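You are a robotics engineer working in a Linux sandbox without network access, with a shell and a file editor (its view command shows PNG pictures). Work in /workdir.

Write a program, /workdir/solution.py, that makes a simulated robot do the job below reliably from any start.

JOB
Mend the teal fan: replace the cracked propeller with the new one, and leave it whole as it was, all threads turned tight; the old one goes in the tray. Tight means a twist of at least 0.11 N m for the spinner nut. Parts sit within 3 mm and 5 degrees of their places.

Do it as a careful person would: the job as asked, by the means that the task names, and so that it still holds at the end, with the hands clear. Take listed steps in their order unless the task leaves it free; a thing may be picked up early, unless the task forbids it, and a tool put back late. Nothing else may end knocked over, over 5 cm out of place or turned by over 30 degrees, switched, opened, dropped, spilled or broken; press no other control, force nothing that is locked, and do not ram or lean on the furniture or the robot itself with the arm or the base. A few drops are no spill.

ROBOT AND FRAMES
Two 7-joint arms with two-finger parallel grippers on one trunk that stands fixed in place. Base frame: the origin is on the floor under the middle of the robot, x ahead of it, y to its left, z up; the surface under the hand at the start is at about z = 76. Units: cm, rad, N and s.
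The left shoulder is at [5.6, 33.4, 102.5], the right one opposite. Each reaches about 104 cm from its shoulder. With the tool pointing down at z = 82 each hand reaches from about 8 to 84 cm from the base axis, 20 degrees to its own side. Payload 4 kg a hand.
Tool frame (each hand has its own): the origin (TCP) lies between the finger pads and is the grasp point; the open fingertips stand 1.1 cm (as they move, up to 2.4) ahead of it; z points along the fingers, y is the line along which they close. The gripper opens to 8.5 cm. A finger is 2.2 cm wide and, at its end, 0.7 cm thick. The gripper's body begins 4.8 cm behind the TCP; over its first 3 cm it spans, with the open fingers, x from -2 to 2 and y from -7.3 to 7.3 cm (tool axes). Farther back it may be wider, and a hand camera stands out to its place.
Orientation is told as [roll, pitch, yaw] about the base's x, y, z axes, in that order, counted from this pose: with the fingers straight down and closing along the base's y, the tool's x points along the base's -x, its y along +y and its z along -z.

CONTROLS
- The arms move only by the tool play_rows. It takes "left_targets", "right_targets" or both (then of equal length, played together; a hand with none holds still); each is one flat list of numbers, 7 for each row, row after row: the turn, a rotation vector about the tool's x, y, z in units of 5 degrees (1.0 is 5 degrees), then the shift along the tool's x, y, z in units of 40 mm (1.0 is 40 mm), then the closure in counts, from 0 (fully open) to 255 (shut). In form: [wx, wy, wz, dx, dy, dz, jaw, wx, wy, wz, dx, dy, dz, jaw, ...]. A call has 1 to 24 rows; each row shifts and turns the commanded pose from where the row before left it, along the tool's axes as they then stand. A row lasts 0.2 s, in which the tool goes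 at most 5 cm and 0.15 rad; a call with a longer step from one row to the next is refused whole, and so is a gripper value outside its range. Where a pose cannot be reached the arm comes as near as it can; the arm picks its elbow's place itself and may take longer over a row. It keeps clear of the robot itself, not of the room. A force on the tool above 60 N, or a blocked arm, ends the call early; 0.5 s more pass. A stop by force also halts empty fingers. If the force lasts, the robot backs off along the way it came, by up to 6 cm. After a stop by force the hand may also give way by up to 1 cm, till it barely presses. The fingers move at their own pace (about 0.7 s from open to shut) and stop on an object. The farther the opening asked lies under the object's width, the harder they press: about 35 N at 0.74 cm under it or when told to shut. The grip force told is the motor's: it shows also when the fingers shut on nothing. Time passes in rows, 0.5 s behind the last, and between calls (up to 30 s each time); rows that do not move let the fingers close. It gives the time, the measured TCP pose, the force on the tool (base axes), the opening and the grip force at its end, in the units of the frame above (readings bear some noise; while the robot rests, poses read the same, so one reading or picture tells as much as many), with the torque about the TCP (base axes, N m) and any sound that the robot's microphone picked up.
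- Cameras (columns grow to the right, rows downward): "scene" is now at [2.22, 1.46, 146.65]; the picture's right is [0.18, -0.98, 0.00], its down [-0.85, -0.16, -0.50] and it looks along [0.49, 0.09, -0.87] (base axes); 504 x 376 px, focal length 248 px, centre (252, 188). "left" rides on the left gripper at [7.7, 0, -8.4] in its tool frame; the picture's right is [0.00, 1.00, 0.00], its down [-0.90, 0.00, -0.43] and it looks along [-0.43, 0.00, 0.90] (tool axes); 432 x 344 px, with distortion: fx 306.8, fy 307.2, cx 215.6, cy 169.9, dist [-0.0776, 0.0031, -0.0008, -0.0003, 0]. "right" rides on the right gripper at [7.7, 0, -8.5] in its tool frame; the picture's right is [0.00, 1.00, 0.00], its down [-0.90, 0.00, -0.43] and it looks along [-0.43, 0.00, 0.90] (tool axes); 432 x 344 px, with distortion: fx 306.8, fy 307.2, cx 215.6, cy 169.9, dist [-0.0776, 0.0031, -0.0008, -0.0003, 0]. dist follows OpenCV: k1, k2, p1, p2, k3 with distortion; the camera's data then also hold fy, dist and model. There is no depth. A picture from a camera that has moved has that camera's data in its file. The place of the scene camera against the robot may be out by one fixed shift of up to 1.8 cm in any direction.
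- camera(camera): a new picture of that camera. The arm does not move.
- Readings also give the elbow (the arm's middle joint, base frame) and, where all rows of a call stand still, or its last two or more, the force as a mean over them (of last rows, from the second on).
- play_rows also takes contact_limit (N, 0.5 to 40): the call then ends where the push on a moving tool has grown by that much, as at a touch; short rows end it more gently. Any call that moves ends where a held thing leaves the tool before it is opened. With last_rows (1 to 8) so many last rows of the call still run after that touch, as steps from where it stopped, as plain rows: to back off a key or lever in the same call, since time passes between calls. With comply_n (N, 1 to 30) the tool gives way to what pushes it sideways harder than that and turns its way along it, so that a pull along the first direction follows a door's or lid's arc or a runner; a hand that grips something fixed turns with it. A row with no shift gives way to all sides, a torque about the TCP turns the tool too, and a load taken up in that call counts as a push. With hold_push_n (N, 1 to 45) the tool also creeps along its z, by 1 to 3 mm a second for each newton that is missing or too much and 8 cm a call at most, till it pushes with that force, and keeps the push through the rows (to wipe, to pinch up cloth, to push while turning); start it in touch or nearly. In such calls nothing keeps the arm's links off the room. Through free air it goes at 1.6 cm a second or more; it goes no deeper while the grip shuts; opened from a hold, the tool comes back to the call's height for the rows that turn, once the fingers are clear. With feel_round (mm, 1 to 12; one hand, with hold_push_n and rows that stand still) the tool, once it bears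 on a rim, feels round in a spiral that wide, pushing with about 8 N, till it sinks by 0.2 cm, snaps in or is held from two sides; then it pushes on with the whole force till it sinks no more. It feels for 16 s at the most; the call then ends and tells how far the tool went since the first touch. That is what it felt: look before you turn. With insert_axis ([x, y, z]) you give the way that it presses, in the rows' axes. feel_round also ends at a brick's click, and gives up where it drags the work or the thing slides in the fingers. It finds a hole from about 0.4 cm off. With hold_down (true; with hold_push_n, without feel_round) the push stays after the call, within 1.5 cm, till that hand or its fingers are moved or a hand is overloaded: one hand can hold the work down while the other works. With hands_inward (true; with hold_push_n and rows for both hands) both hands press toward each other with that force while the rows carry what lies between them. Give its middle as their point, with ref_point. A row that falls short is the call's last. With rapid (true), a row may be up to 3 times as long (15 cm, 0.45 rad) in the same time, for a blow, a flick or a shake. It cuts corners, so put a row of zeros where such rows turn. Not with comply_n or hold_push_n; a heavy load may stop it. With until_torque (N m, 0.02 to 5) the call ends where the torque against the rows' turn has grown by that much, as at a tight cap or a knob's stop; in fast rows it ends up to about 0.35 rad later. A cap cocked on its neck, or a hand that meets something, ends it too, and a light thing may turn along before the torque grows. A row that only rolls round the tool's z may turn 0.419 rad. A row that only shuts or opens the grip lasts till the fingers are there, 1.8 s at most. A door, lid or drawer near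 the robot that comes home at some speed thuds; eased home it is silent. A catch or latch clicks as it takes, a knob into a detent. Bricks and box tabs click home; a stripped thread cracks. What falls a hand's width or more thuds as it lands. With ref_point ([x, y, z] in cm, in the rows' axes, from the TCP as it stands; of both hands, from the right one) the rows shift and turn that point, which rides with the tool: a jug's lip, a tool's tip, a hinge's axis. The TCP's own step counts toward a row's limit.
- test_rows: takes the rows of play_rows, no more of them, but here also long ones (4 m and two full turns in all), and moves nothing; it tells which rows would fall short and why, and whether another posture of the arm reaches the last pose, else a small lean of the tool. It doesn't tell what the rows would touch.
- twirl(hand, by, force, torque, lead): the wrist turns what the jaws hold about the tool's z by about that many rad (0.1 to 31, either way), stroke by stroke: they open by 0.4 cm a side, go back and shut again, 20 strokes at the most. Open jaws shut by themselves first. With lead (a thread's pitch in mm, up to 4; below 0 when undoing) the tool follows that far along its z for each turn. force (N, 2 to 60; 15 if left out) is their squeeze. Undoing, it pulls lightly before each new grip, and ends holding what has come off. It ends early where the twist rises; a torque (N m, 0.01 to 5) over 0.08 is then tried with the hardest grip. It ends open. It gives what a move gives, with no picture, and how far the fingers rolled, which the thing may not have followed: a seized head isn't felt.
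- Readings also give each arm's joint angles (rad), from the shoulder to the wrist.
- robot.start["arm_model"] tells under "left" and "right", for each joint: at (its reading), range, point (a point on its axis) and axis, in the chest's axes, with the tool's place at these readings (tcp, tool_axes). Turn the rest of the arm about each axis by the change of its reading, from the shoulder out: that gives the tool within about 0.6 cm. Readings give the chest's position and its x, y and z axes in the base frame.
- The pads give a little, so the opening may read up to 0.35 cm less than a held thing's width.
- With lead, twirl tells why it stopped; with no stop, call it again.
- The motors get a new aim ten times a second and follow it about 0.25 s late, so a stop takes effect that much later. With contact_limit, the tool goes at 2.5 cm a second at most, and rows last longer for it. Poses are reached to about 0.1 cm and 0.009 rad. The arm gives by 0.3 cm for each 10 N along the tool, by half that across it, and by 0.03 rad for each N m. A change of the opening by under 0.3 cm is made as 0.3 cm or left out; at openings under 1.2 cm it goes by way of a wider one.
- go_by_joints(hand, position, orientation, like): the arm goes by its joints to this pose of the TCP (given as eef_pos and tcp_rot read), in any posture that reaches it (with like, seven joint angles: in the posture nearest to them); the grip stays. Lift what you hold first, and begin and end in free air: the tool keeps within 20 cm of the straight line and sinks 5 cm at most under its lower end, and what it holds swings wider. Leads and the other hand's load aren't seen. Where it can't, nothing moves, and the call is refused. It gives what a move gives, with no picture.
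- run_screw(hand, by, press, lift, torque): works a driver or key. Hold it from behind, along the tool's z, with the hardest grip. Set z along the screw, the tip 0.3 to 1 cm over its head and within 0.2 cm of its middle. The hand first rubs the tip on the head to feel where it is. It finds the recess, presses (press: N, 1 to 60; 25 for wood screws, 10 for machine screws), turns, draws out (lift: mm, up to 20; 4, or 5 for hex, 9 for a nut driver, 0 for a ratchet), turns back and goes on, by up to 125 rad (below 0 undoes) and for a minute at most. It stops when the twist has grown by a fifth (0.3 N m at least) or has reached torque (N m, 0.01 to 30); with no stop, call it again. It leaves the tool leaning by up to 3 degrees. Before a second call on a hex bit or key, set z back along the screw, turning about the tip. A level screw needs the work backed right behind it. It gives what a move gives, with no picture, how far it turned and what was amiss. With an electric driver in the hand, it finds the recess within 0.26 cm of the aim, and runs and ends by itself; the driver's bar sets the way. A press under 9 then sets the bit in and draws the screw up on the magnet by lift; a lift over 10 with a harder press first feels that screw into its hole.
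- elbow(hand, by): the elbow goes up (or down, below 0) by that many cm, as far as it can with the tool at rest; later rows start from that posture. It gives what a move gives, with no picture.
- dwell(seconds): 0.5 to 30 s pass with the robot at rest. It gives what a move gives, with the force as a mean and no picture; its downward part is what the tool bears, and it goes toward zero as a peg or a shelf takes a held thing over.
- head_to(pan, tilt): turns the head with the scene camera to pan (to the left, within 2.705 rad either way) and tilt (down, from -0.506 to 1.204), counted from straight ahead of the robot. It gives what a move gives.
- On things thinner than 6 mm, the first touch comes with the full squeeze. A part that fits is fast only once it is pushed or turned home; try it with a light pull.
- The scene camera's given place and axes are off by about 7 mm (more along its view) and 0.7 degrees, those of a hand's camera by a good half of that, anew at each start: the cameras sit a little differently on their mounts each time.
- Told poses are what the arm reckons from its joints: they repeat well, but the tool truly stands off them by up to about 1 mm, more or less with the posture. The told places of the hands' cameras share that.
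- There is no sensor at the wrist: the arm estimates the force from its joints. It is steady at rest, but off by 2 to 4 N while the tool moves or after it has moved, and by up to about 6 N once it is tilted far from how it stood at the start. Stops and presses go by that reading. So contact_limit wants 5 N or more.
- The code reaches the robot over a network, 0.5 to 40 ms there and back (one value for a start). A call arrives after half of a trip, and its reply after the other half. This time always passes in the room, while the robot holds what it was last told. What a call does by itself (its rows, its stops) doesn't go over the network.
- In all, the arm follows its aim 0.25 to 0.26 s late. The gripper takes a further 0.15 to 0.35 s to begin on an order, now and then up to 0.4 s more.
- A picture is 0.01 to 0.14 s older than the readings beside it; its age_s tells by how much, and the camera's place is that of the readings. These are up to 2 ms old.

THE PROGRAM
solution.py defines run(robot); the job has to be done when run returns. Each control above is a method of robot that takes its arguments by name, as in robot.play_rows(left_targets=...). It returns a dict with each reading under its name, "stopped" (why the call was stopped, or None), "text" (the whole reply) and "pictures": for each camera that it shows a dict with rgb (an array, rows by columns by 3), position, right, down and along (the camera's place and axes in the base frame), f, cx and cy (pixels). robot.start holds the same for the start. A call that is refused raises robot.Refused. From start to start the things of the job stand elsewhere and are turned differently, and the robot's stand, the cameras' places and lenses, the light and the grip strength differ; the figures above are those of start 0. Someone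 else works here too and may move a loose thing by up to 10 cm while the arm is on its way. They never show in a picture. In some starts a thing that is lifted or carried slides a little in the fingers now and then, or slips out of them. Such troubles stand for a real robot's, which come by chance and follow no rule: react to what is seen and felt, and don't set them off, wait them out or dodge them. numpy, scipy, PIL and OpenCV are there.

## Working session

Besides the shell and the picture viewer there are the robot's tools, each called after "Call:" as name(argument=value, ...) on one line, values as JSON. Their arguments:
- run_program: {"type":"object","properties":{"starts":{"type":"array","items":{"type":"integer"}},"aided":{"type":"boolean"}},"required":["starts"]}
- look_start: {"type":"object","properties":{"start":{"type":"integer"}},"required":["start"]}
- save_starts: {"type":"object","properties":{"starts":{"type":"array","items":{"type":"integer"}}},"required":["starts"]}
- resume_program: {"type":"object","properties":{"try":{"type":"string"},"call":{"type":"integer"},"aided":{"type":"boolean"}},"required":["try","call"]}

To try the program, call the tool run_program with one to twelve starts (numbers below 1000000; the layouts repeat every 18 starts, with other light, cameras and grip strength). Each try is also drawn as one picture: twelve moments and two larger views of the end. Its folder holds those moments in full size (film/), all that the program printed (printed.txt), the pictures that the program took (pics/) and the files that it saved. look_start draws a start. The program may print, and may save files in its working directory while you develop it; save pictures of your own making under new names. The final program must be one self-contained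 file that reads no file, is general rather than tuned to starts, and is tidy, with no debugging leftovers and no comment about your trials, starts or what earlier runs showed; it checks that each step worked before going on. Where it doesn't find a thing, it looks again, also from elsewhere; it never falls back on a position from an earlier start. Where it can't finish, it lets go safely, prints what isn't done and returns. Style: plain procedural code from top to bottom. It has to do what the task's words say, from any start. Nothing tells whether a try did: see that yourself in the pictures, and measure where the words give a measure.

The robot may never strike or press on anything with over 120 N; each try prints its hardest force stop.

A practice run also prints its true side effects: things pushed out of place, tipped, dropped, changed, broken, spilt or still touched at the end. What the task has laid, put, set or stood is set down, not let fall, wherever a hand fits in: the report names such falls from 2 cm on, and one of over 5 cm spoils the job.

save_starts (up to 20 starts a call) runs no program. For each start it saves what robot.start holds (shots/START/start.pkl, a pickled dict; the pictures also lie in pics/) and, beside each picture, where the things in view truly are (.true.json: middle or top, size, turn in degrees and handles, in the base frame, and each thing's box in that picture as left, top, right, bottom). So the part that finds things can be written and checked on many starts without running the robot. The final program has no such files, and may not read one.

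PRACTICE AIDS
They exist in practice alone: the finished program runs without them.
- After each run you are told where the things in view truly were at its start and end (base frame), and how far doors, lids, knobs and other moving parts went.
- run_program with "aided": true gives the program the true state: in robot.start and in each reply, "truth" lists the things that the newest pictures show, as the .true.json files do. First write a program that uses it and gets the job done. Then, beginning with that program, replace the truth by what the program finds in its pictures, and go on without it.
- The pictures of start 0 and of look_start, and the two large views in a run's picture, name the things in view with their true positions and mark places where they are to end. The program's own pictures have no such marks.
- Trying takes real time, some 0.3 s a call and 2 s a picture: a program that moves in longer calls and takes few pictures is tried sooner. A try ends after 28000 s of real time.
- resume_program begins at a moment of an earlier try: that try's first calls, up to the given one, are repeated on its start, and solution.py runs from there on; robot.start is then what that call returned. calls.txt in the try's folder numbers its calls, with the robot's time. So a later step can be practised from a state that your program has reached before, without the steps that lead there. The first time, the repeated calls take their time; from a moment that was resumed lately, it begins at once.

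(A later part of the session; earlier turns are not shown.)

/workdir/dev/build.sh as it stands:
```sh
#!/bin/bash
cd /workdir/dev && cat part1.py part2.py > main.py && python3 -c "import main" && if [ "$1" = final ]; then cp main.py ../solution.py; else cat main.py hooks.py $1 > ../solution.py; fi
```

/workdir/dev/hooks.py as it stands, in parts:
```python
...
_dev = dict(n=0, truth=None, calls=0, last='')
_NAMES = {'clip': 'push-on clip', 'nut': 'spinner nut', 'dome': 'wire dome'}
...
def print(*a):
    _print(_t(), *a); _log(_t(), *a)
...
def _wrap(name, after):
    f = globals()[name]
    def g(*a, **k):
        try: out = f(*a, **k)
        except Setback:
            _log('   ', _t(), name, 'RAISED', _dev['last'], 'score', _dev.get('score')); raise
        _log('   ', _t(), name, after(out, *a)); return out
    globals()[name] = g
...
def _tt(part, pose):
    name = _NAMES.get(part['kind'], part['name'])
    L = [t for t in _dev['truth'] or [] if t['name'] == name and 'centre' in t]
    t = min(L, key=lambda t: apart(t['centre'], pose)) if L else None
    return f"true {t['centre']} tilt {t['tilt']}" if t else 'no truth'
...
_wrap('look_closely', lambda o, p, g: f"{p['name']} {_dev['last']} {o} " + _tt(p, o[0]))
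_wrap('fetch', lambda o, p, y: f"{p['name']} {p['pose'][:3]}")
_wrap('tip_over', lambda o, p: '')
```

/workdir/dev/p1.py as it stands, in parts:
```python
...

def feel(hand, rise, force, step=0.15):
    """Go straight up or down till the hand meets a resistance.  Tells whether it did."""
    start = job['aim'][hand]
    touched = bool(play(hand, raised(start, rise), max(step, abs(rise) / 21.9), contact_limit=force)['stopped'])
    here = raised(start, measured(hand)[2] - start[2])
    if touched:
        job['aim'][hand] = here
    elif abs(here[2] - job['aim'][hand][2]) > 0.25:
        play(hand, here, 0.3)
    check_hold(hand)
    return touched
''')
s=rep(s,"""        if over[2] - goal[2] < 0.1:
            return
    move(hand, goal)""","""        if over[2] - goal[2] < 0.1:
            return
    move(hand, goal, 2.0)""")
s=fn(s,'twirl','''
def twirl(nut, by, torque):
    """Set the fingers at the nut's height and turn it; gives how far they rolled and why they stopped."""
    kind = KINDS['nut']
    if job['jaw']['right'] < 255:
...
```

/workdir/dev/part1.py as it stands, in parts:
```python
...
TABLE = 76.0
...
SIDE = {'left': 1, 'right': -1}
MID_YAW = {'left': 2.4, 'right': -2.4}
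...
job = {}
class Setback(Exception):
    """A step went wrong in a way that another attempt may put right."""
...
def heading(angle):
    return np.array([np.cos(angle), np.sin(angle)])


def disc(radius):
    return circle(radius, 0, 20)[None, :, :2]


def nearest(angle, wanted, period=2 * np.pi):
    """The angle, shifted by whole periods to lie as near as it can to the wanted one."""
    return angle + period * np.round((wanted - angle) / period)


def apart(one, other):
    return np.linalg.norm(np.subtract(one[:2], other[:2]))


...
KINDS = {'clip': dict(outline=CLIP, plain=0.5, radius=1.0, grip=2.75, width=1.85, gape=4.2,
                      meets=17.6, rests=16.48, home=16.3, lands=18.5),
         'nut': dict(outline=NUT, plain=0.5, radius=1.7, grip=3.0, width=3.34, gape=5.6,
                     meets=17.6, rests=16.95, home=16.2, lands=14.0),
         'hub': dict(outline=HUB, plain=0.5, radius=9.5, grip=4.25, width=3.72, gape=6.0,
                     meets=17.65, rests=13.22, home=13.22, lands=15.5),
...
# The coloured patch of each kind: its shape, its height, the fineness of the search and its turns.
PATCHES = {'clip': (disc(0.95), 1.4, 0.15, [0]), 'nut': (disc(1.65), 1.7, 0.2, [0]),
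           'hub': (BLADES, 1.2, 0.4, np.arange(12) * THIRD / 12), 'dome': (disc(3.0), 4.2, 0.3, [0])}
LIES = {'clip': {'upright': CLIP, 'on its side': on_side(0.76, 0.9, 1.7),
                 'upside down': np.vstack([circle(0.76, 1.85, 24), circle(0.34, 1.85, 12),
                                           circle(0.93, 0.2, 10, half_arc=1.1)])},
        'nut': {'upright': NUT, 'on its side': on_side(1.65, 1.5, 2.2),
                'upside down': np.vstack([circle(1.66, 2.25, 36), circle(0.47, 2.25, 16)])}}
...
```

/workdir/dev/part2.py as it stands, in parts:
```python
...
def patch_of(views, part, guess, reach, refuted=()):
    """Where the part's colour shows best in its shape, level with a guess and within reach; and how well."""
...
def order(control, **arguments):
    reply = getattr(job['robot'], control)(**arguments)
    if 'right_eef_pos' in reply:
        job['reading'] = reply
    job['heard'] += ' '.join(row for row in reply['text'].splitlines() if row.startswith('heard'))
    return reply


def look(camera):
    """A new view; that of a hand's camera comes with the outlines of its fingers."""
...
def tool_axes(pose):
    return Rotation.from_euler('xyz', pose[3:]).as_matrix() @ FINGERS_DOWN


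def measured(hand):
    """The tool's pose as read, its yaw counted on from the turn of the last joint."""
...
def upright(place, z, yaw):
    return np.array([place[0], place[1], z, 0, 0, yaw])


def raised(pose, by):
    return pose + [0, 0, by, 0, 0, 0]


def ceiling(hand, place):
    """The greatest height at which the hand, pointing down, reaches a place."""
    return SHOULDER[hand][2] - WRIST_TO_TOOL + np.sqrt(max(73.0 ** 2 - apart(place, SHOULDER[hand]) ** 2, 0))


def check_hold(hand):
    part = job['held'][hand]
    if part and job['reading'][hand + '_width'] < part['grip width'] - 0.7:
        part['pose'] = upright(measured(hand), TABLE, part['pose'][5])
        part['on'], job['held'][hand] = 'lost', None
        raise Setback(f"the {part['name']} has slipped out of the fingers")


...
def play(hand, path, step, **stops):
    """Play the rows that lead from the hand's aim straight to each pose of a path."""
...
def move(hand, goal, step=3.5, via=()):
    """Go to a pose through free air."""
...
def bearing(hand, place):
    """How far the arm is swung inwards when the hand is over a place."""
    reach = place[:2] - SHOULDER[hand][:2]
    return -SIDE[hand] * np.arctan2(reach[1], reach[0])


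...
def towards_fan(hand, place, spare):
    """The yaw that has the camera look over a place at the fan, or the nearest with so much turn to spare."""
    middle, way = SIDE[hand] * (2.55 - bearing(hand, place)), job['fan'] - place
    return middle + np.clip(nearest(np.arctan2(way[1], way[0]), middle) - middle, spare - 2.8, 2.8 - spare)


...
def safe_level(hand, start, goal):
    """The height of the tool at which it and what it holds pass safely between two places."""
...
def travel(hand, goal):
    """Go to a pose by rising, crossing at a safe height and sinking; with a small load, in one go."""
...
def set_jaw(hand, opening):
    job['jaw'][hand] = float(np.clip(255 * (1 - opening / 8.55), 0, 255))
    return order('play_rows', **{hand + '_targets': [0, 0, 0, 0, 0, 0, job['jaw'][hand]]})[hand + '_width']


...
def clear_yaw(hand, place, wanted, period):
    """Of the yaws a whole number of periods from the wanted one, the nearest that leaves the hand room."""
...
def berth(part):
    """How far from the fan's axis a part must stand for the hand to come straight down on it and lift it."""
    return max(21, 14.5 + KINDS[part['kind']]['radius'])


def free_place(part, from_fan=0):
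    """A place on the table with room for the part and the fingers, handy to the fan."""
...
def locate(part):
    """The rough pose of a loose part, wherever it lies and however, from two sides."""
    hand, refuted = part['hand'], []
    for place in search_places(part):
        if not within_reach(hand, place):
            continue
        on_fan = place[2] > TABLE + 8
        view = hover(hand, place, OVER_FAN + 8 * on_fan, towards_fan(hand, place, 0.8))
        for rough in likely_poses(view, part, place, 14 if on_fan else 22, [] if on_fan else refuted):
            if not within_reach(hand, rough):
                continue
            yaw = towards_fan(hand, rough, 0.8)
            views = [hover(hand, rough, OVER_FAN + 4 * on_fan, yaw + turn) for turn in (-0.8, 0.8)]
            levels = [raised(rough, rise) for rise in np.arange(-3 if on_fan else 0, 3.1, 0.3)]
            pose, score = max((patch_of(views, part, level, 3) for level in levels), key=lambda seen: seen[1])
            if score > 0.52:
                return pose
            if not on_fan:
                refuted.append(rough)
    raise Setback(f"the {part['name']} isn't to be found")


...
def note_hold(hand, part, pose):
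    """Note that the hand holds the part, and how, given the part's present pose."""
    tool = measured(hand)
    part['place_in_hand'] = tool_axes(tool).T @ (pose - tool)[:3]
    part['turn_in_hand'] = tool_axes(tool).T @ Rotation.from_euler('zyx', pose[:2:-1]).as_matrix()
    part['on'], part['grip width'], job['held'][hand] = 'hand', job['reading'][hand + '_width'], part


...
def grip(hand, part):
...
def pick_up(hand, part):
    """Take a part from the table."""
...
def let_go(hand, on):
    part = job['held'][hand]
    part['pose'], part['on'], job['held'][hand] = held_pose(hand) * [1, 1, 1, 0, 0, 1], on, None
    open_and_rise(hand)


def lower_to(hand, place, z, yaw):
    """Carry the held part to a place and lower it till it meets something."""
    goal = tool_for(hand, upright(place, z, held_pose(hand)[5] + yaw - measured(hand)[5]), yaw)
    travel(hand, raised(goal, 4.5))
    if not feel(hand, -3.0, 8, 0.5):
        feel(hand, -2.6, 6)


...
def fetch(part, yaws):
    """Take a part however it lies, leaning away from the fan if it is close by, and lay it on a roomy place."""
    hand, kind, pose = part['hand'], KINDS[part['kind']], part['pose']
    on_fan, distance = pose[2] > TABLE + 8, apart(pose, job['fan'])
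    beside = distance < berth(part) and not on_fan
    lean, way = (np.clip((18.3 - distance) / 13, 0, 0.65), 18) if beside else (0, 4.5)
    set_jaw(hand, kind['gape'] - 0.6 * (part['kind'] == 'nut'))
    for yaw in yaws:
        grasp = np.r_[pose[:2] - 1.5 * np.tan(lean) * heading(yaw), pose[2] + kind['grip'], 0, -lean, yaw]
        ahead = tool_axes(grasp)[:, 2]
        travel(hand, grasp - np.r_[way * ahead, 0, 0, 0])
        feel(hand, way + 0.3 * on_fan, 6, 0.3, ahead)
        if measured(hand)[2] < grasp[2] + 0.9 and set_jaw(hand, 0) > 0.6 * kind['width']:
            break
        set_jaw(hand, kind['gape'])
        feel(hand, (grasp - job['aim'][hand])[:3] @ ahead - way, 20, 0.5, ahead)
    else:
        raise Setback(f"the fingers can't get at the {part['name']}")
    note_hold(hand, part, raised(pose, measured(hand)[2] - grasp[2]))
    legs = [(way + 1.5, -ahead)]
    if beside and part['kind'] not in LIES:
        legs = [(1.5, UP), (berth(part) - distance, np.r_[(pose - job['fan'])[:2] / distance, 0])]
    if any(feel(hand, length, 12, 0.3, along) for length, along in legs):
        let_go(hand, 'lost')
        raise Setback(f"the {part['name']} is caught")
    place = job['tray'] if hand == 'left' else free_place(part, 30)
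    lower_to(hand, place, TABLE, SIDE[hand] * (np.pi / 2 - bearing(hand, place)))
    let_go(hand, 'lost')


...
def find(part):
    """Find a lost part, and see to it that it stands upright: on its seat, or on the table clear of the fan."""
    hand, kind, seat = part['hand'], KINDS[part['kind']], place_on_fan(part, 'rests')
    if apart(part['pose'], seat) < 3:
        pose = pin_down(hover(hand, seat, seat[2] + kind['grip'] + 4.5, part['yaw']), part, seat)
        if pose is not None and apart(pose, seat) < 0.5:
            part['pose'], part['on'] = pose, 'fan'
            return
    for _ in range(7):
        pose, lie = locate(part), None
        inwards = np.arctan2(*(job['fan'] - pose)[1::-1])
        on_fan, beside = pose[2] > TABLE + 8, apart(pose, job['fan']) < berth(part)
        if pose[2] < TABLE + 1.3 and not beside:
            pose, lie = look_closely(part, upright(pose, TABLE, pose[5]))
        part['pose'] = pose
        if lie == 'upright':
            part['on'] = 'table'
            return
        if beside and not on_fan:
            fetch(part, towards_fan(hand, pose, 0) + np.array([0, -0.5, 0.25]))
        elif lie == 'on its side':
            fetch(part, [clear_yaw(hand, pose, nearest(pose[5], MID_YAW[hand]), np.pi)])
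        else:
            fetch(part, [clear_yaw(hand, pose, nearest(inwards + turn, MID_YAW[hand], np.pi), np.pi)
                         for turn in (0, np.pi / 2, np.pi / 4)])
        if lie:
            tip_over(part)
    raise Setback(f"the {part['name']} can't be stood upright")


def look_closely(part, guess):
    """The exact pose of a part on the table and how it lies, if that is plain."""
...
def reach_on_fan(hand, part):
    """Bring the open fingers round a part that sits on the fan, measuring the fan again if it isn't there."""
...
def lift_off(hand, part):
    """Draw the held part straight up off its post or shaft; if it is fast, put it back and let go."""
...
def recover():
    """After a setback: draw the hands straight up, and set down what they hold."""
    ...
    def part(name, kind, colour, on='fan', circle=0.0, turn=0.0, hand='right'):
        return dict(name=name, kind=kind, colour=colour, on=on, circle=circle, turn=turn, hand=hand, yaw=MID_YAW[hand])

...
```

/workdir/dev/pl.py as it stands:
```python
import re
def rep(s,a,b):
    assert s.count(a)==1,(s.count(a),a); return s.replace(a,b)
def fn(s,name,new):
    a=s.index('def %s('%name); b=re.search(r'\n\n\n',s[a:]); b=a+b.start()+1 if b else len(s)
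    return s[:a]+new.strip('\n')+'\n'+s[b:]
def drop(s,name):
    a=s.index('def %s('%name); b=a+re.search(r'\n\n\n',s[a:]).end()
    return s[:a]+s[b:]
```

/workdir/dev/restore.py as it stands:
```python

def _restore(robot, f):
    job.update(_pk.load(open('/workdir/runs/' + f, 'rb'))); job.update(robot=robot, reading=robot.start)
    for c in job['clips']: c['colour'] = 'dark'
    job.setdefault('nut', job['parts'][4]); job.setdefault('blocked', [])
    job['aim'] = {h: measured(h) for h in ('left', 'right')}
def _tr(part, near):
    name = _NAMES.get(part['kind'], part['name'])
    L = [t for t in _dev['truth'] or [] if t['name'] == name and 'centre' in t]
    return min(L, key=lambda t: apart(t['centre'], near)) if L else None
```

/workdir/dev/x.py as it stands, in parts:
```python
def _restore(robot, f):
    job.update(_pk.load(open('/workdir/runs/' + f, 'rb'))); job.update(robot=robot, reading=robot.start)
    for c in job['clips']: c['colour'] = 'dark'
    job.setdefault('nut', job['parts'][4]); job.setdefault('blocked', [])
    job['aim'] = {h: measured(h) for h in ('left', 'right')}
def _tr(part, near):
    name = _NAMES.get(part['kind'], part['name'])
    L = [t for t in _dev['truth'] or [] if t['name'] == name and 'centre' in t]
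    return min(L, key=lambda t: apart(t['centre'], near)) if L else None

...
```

View /workdir/runs/030_start48/film.png

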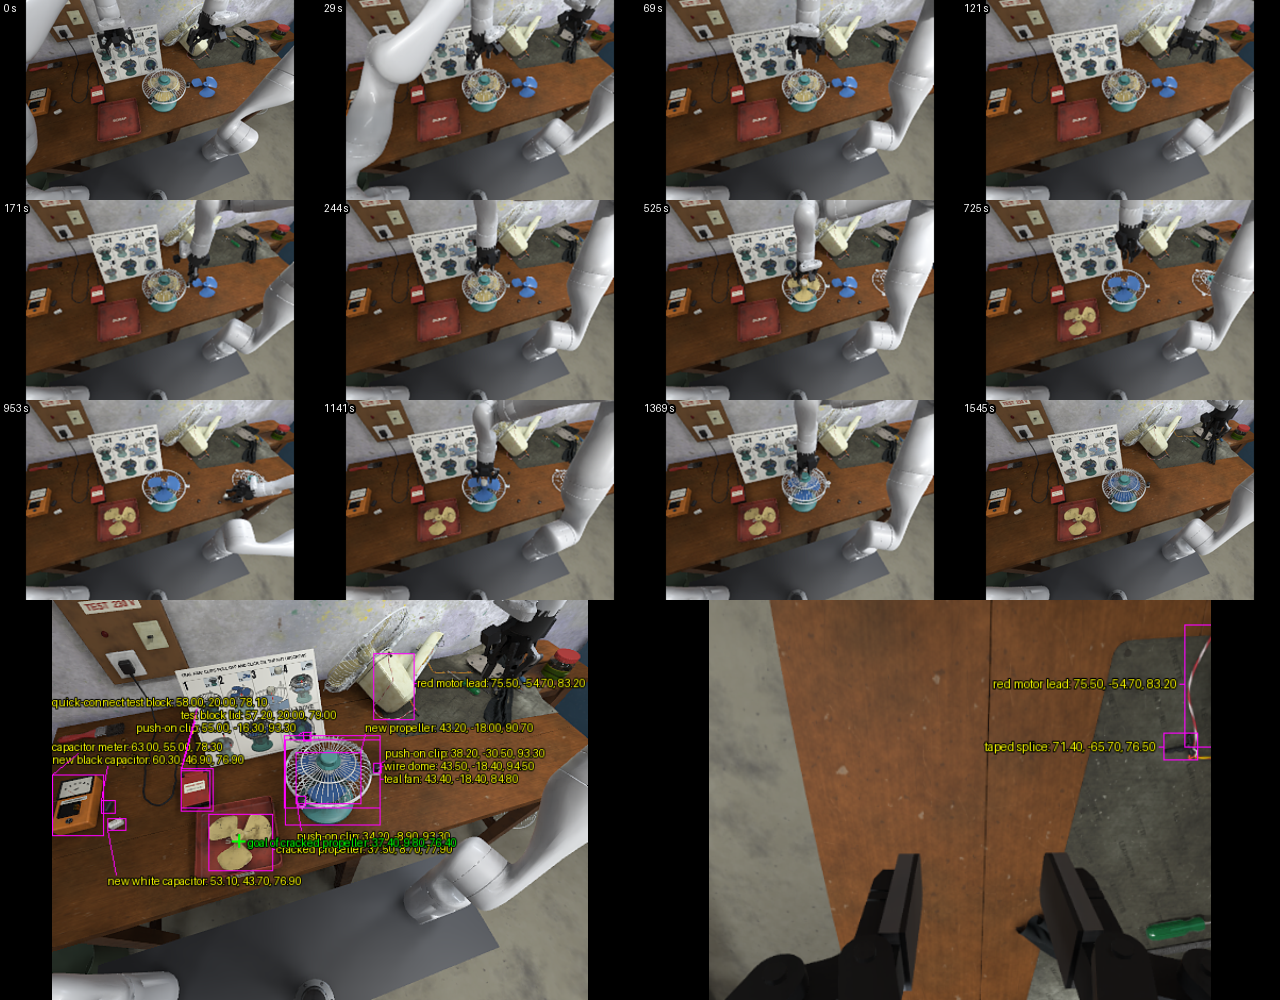

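```bash
cd /workdir/dev; cp part1.py part1_v6.py; cp part2.py part2_v6.py; cat > p8.py <<'E'
from pl import *
s=open('part1.py').read()
s=rep(s,"'nut': (disc(1.65), 1.7, 0.2, [0])","'nut': (disc(1.65), 2.1, 0.2, [0])")
open('part1.py','w').write(s)
s=open('part2.py').read()
s=fn(s,'feel','''
def feel(hand, rise, force, step=0.15):
    """Go straight up or down till the hand meets a resistance.  Tells whether it did."""
    start = job['aim'][hand]
    touched = bool(play(hand, [raised(start, rise)], max(step, abs(rise) / 21.9), contact_limit=force)['stopped'])
    gone = measured(hand)[2] - start[2]
    if touched:
        job['aim'][hand] = raised(start, gone)
    elif abs(gone - rise) > 0.25:
        play(hand, [raised(start, gone)], 0.3)
    check_hold(hand)
    return touched


def creep(hand, goal, force):
    """Go slowly towards a pose till the hand meets a resistance.  Tells whether it got there."""
    play(hand, [goal], 0.4, contact_limit=force)
    job['aim'][hand] = measured(hand)
    check_hold(hand)
    return np.linalg.norm((job['aim'][hand] - goal)[:3]) < 1.0
''')
s=rep(s,'''            levels = [raised(rough, rise) for rise in np.arange(-3 if on_fan else 0, 3.1, 0.3)]
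            pose, score = max((patch_of(views, part, level, 3) for level in levels), key=lambda seen: seen[1])
            if score > 0.52:
                return pose
''','''            rises = np.arange(-3 if on_fan else 0, 4.6 if on_fan or small else 14, 0.3)
            sightings = [patch_of(views, part, raised(rough, rise), 3 if small else 7) for rise in rises]
            pose, score = max(sightings, key=lambda seen: seen[1])
            if score > 0.52:
                return pose if pose[2] > TABLE + 1.3 else upright(pose, TABLE, pose[5])
''')
s=rep(s,"    hand, refuted = part['hand'], []\n","    hand, small, refuted = part['hand'], part['kind'] in LIES, []\n")
s=fn(s,'fetch','''
def fetch(part, yaws, beside):
    """Take a part however it lies and lay it on a roomy place; beside the fan, reach in under the cage."""
    hand, kind, pose, fan = part['hand'], KINDS[part['kind']], part['pose'], job['fan']
    lean = np.clip((18.3 - apart(pose, fan)) / 13, 0, 0.65) if beside else 0
    outside = fan + (pose - fan) * berth(part) / apart(pose, fan) if beside else pose
    set_jaw(hand, kind['gape'] - 0.6 * (part['kind'] == 'nut'))
    for yaw in yaws:
        grasp = np.r_[pose[:2] - 1.5 * np.tan(lean) * heading(yaw), pose[2] + kind['grip'] - 0.1, 0, -lean, yaw]
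        near = grasp - np.r_[4.5 * tool_axes(grasp)[:, 2], 0, 0, 0]
        entry = upright(outside, near[2], yaw)
        travel(hand, entry)
        if creep(hand, near, 6) and creep(hand, grasp, 6) and set_jaw(hand, 0) > 0.6 * kind['width']:
            break
        set_jaw(hand, kind['gape'])
        creep(hand, raised(job['aim'][hand], max(near[2] - job['aim'][hand][2], 0)) if not beside else near, 20)
        creep(hand, entry, 20)
    else:
        raise Setback(f"the fingers can't get at the {part['name']}")
    note_hold(hand, part, raised(pose, measured(hand)[2] - grasp[2]))
    if not (creep(hand, near, 12) and creep(hand, entry, 12)):
        let_go(hand, 'lost')
        raise Setback(f"the {part['name']} is caught")
    place = job['tray'] if hand == 'left' else free_place(part, 30)
    lower_to(hand, place, TABLE, SIDE[hand] * (np.pi / 2 - bearing(hand, place)))
    let_go(hand, 'lost')
''')
s=rep(s,"        creep(hand, raised(job['aim'][hand], max(near[2] - job['aim'][hand][2], 0)) if not beside else near, 20)\n","        creep(hand, near, 6)\n")
s=rep(s,'''        on_fan, beside = pose[2] > TABLE + 8, apart(pose, job['fan']) < berth(part)
        if pose[2] < TABLE + 1.3 and not beside:
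            pose, lie = look_closely(part, upright(pose, TABLE, pose[5]))
''','''        beside = pose[2] < TABLE + 3 and apart(pose, job['fan']) < berth(part)
        if pose[2] == TABLE and not beside:
            pose, lie = look_closely(part, pose)
''')
s=rep(s,'''        if beside and not on_fan:
            fetch(part, towards_fan(hand, pose, 0) + np.array([0, -0.5, 0.25]))
        elif lie == 'on its side':
            fetch(part, [clear_yaw(hand, pose, nearest(pose[5], MID_YAW[hand]), np.pi)])
        else:
            fetch(part, [clear_yaw(hand, pose, nearest(inwards + turn, MID_YAW[hand], np.pi), np.pi)
                         for turn in (0, np.pi / 2, np.pi / 4)])
''','''        if beside:
            yaws = [towards_fan(hand, pose, spare) + turn for spare, turn in ((0, 0), (0.5, -0.5), (0.5, 0.5))]
        else:
            ways = [pose[5]] if lie == 'on its side' else inwards + np.array([0, np.pi / 2, np.pi / 4])
            yaws = [clear_yaw(hand, pose, nearest(way, MID_YAW[hand], np.pi), np.pi) for way in ways]
        fetch(part, yaws, beside)
''')
s=rep(s,'''    travel(hand, raised(goal, 4.5))
    if not feel(hand, -3.0, 8, 0.5):
''','''    travel(hand, raised(goal, 1.5 + margin))
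    if not feel(hand, -margin, 8, 0.5):
''')
s=rep(s,"def lower_to(hand, place, z, yaw):","def lower_to(hand, place, z, yaw, margin=3.0):")
s=rep(s,"lower_to(hand, place, TABLE, SIDE[hand] * (np.pi / 2 - bearing(hand, place)))","lower_to(hand, place, TABLE, SIDE[hand] * (np.pi / 2 - bearing(hand, place)), 3 + 0.7 * kind['radius'])")
open('part2.py','w').write(s)
h=open('hooks.py').read()
h=rep(h,"_wrap('fetch', lambda o, p, y:","_wrap('fetch', lambda o, p, *y:")
open('hooks.py','w').write(h)
E
python3 p8.py; cat > x9.py <<'E'
def _drop2(part, r, outwards):
    place = part['parking']; fan = job['fan']; d = (place - fan[:2]) / apart(place, fan)
    level = TABLE + KINDS[part['kind']]['meets'] + 2.5 + KINDS[part['kind']]['grip']
    start = fan[:2] + d * r; d = d * outwards
    travel('right', upright(start - 7 * d, level, job['aim']['right'][5]))
    v = tool_axes(job['aim']['right']).T @ [*d, 0] * 3.5 / 4
    order('play_rows', right_targets=[0,0,0,*v,60] * 3 + [0,0,0,0,0,0,60] * 5)
    job['jaw']['right'] = 60.; job['aim']['right'] = measured('right')
    part['pose'] = upright(measured('right'), TABLE, 0); part['on'] = 'lost'; job['held']['right'] = None
    look('scene'); t = _tr(part, part['pose']); print('DROPPED', part['name'], r, outwards, t and (t['centre'], t['tilt'], round(apart(t['centre'], fan), 1)))
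    return t
def _trials(part, plan):
    for r, o in plan:
        if part['on'] == 'fan': reach_on_fan('right', part); grip('right', part); lift_off('right', part)
        else: pick_up('right', part)
        t = _drop2(part, r, o)
        if not t or t['tilt'] > 80 and part['kind'] not in LIES: return
        for k in range(2):
            try: find(part); break
            except Setback as e: print(e); recover()
        print('RESULT', part['on'], part['pose'], _tt(part, part['pose']))
        if part['on'] == 'lost': return
E
cat > x8.py <<'E'
def run(robot):
    _restore(robot, '022_start8/job_102.state'); job['dome']['parking'] = free_place(job['dome'])
    _trials(job['dome'], [(5, 1), (22, 1), (18, -1), (9, 1), (13, -1), (14, 1)])
E
cat restore.py x9.py x8.py > x.py; ./build.sh x.py
```

```text
(no output)
```

Call:
resume_program(try="022_start8", call=102, aided=true)

```text
start 8: the program ran to its end; ended at 217 s after 14 calls; force stops 0; side effects: none; picture: runs/031_start8/film.png
truly, at the start (base frame, cm): teal fan middle [40.6, -0.7, 84.8], turned -98.0 degrees; new propeller middle [40.5, -31.7, 77.5], turned -122.0 degrees; wire dome middle [40.6, -0.7, 94.5], turned -98.0 degrees; spinner nut middle [39.7, -0.5, 93.4], turned -98.0 degrees; push-on clip middle [52.3, -2.2, 93.3], turned -98.0 degrees; push-on clip middle [34.8, 11.2, 93.3], turned -98.0 degrees; push-on clip middle [31.9, -10.6, 93.3], turned -98.0 degrees; cracked propeller middle [39.6, -1.5, 90.7], turned -98.0 degrees; tray top [37.0, 31.4, 76.4], turned -84.0 degrees; tray middle [37.0, 31.4, 77.7], turned -84.0 degrees
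truly, at the end (base frame, cm): teal fan middle [40.6, -0.7, 84.8], turned -98.0 degrees; new propeller middle [40.6, -32.2, 77.5], turned -124.0 degrees; wire dome middle [33.5, -32.4, 79.1], turned 86.0 degrees; spinner nut middle [39.7, -0.5, 93.4], turned -98.0 degrees; push-on clip middle [57.0, -22.6, 76.9], turned -165.0 degrees; push-on clip middle [33.0, -46.1, 76.9], turned -98.0 degrees; cracked propeller middle [39.6, -1.5, 90.7], turned -98.0 degrees; tray top [37.0, 31.4, 76.4], turned -84.0 degrees; test block lid middle [57.3, 40.0, 79.0], turned to -0.0 degrees (shut 0.0, open 100.0); quick-connect test block middle [58.0, 40.0, 78.1], turned -90.0 degrees; tray middle [37.0, 31.4, 77.7], turned -84.0 degrees; new white capacitor middle [53.1, 63.7, 76.9], turned -70.0 degrees; new black capacitor middle [60.3, 66.9, 76.9], turned -20.0 degrees; teal fan leaflet middle [76.0, 11.3, 89.3], turned -90.0 degrees
truly, parts that move: test block lid turns from 0 (shut) to 100 (open) degrees: -0 at the start, -0 to -0 on the way, -0 at the end; fan head turns from 0 (shut) to 35 (open) degrees: 0.1 at the start, 0.1 to 0.1 on the way, 0.1 at the end; fan rotor turns from 0 (shut) to 360 (open) degrees: -0 at the start, -0 to -0 on the way, -0 at the end
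[217s #14] DROPPED dome 5 1 ([33.5, -32.4, 79.2], 174, np.float64(32.4))
```

```bash
cd /workdir/runs/031_start8; cut -c1-200 log.txt; tail -6 calls.txt; ls film
```

```text
    [187s #0] free_place dome [ 38.   -81.07]
    [201s #6] pin_down dome 001_right_reach_for score 0.65 pose [39.62 -0.56 91.78] err [-0.02  0.    0.08] yawerr 0.1 tilt 0
    [207s #10] look_in_hand 002_right_look_in_hand score 0.51 good True in hand [-0.04 -0.03  6.29] pose [39.58 -0.58 91.8 ] err [-0.06 -0.02  0.1 ] yawerr -0.1 tilt 0
[217s #14] DROPPED dome 5 1 ([33.5, -32.4, 79.2], 174, np.float64(32.4))
111 207.4 s play_rows
112 207.4 s camera
113 213.2 s play_rows
114 215.1 s play_rows
115 217.2 s play_rows
116 217.2 s camera
00_0s.png
01_21s.png
02_40s.png
03_61s.png
04_80s.png
05_91s.png
06_112s.png
07_127s.png
08_150s.png
09_178s.png
10_199s.png
11_217s.png
```

View /workdir/runs/031_start8/film.png

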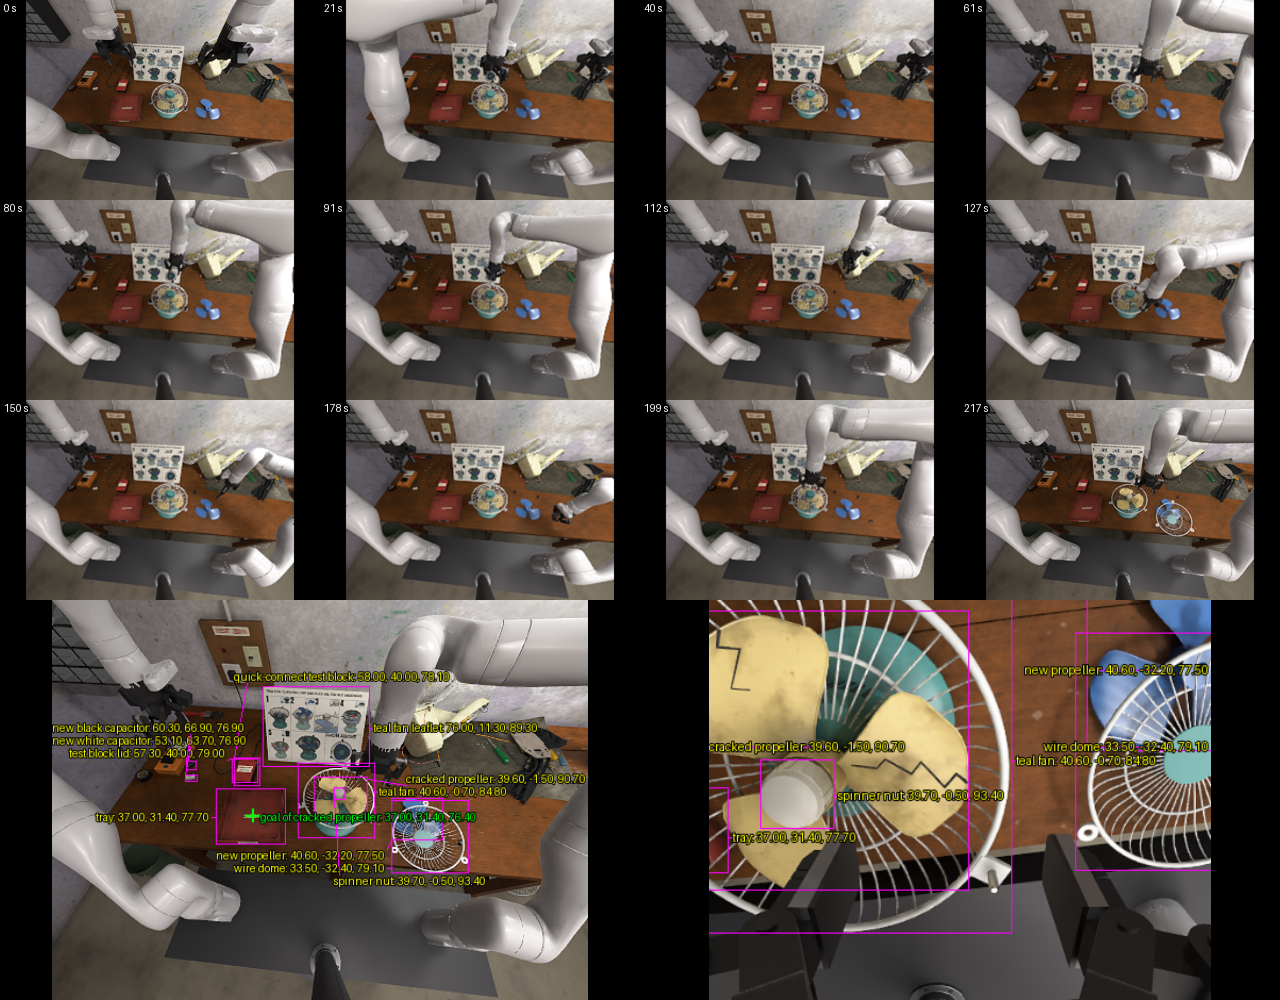

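```bash
cd /workdir/dev; sed -i 's/\[(5, 1), .*\])$/[(-1, 1), (24, 1), (4, -1), (21, -1), (17, 1), (15, -1), (9, -1)])/' x8.py; cat x8.py; cat restore.py x9.py x8.py > x.py; ./build.sh x.py
```

```text
def run(robot):
    _restore(robot, '022_start8/job_102.state'); job['dome']['parking'] = free_place(job['dome'])
    _trials(job['dome'], [(-1, 1), (24, 1), (4, -1), (21, -1), (17, 1), (15, -1), (9, -1)])
```

Call:
resume_program(try="022_start8", call=102, aided=true)

```text
start 8: the program ran to its end; ended at 420 s after 102 calls; force stops 0; side effects: sf guard is still touched; picture: runs/032_start8/film.png
truly, at the start (base frame, cm): teal fan middle [40.6, -0.7, 84.8], turned -98.0 degrees; new propeller middle [40.5, -31.7, 77.5], turned -122.0 degrees; wire dome middle [40.6, -0.7, 94.5], turned -98.0 degrees; spinner nut middle [39.7, -0.5, 93.4], turned -98.0 degrees; push-on clip middle [52.3, -2.2, 93.3], turned -98.0 degrees; push-on clip middle [34.8, 11.2, 93.3], turned -98.0 degrees; push-on clip middle [31.9, -10.6, 93.3], turned -98.0 degrees; cracked propeller middle [39.6, -1.5, 90.7], turned -98.0 degrees; tray top [37.0, 31.4, 76.4], turned -84.0 degrees; tray middle [37.0, 31.4, 77.7], turned -84.0 degrees
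truly, at the end (base frame, cm): teal fan middle [40.6, -0.7, 84.8], turned -98.0 degrees; new propeller middle [40.5, -32.0, 77.5], turned -118.0 degrees; wire dome middle [13.2, -19.3, 77.3], turned -94.0 degrees; spinner nut middle [39.7, -0.5, 93.4], turned -98.0 degrees; push-on clip middle [57.0, -22.6, 76.9], turned -165.0 degrees; push-on clip middle [33.0, -46.1, 76.9], turned -98.0 degrees; cracked propeller middle [39.6, -1.5, 90.7], turned -98.0 degrees; tray top [37.0, 31.4, 76.4], turned -84.0 degrees; test block lid middle [57.3, 40.0, 79.0], turned to -0.0 degrees (shut 0.0, open 100.0); quick-connect test block middle [58.0, 40.0, 78.1], turned -90.0 degrees; tray middle [37.0, 31.4, 77.7], turned -84.0 degrees; new white capacitor middle [53.1, 63.7, 76.9], turned -70.0 degrees; teal fan leaflet middle [76.0, 11.3, 89.3], turned -90.0 degrees; new black capacitor middle [60.3, 66.9, 76.9], turned -20.0 degrees; meter test key middle [55.8, 75.0, 79.8], slid to -0.0 (shut 0.0, open 0.2)
truly, parts that move: test block lid turns from 0 (shut) to 100 (open) degrees: -0 at the start, -0 to -0 on the way, -0 at the end; meter test key slides from 0 (shut) to 2 (open) mm: -0 at the start, -0 to -0 on the way, -0 at the end; fan head turns from 0 (shut) to 35 (open) degrees: 0.1 at the start, 0.1 to 0.1 on the way, 0.1 at the end
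[216s #14] DROPPED dome -1 1 ([40.9, 2.3, 94.5], 0, np.float64(3.1))
[288s #46] RESULT table [ 38.12 -80.97  76.     0.     0.    -1.01] true [38.7, -81.9, 78.7] tilt 0
[315s #59] DROPPED dome 24 1 ([40.6, -25.0, 79.7], 5, np.float64(24.5))
[395s #88] RESULT table [ 37.76 -80.78  76.     0.     0.     1.14] true [38.2, -80.0, 78.7] tilt 0
[420s #102] DROPPED dome 4 -1 ([13.2, -19.3, 77.3], 163, np.float64(32.4))
```

```bash
cd /workdir/dev; cat > x10.py <<'E'

_rng = None
_travel = travel
def travel(hand, goal):
    global _rng
    if _rng is None: _rng = np.random.default_rng(int(np.asarray(job['robot'].start['pictures']['scene']['rgb']).sum()))
    start, part = job['aim'][hand], job['held'][hand]
    chance = {'clip': 0.2, 'nut': 0.5, 'hub': 0.6, 'dome': 0.3}
    if part and apart(start, goal) > 10 and not part.get('dropped') and _rng.random() < chance[part['kind']]:
        f = _rng.uniform(0.05, 0.95); at = start + (goal - start) * f; r = apart(at, job['fan'])
        if part['kind'] != 'dome' or not 2 < r < 23:
            part['dropped'] = True
            level = safe_level(hand, start, goal); d = (goal - start)[:2] / apart(start, goal)
            a = upright(at[:2] - 4 * d, min(level, ceiling(hand, at)), start[5] + (goal[5] - start[5]) * f)
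            _travel(hand, a)
            v = tool_axes(job['aim'][hand]).T @ [*d, 0] * 3.5 / 4; j = 255 * (1 - (KINDS[part['kind']]['width'] + 2) / 8.55)
            order('play_rows', **{hand + '_targets': [0,0,0,*v,j] * 2 + [0,0,0,0,0,0,j] * 4})
            job['aim'][hand] = measured(hand); move_ = job['held'][hand]; job['held'][hand] = None
            move(hand, raised(job['aim'][hand], min(3, ceiling(hand, job['aim'][hand]) - job['aim'][hand][2] - 1))); job['held'][hand] = part
            set_jaw(hand, 0); look('scene')
            L = [t for t in _dev['truth'] or [] if t['name'] == _NAMES.get(part['kind'], part['name'])]
            print('FORCED', part['name'], f'r {r:.0f}', [(np.round(np.array(t['centre']) - [*job['fan'][:2], TABLE], 1).tolist(), t['tilt']) for t in L])
            check_hold(hand)
    _travel(hand, goal)
_locate = locate
def locate(part):
    if part.get('misses', 0) >= 2: raise Setback('dev: given up')
    try: return _locate(part)
    except Setback as e:
        if 'to be found' in str(e): part['misses'] = part.get('misses', 0) + 1
        raise
E
./build.sh x10.py
```

```text
(no output)
```

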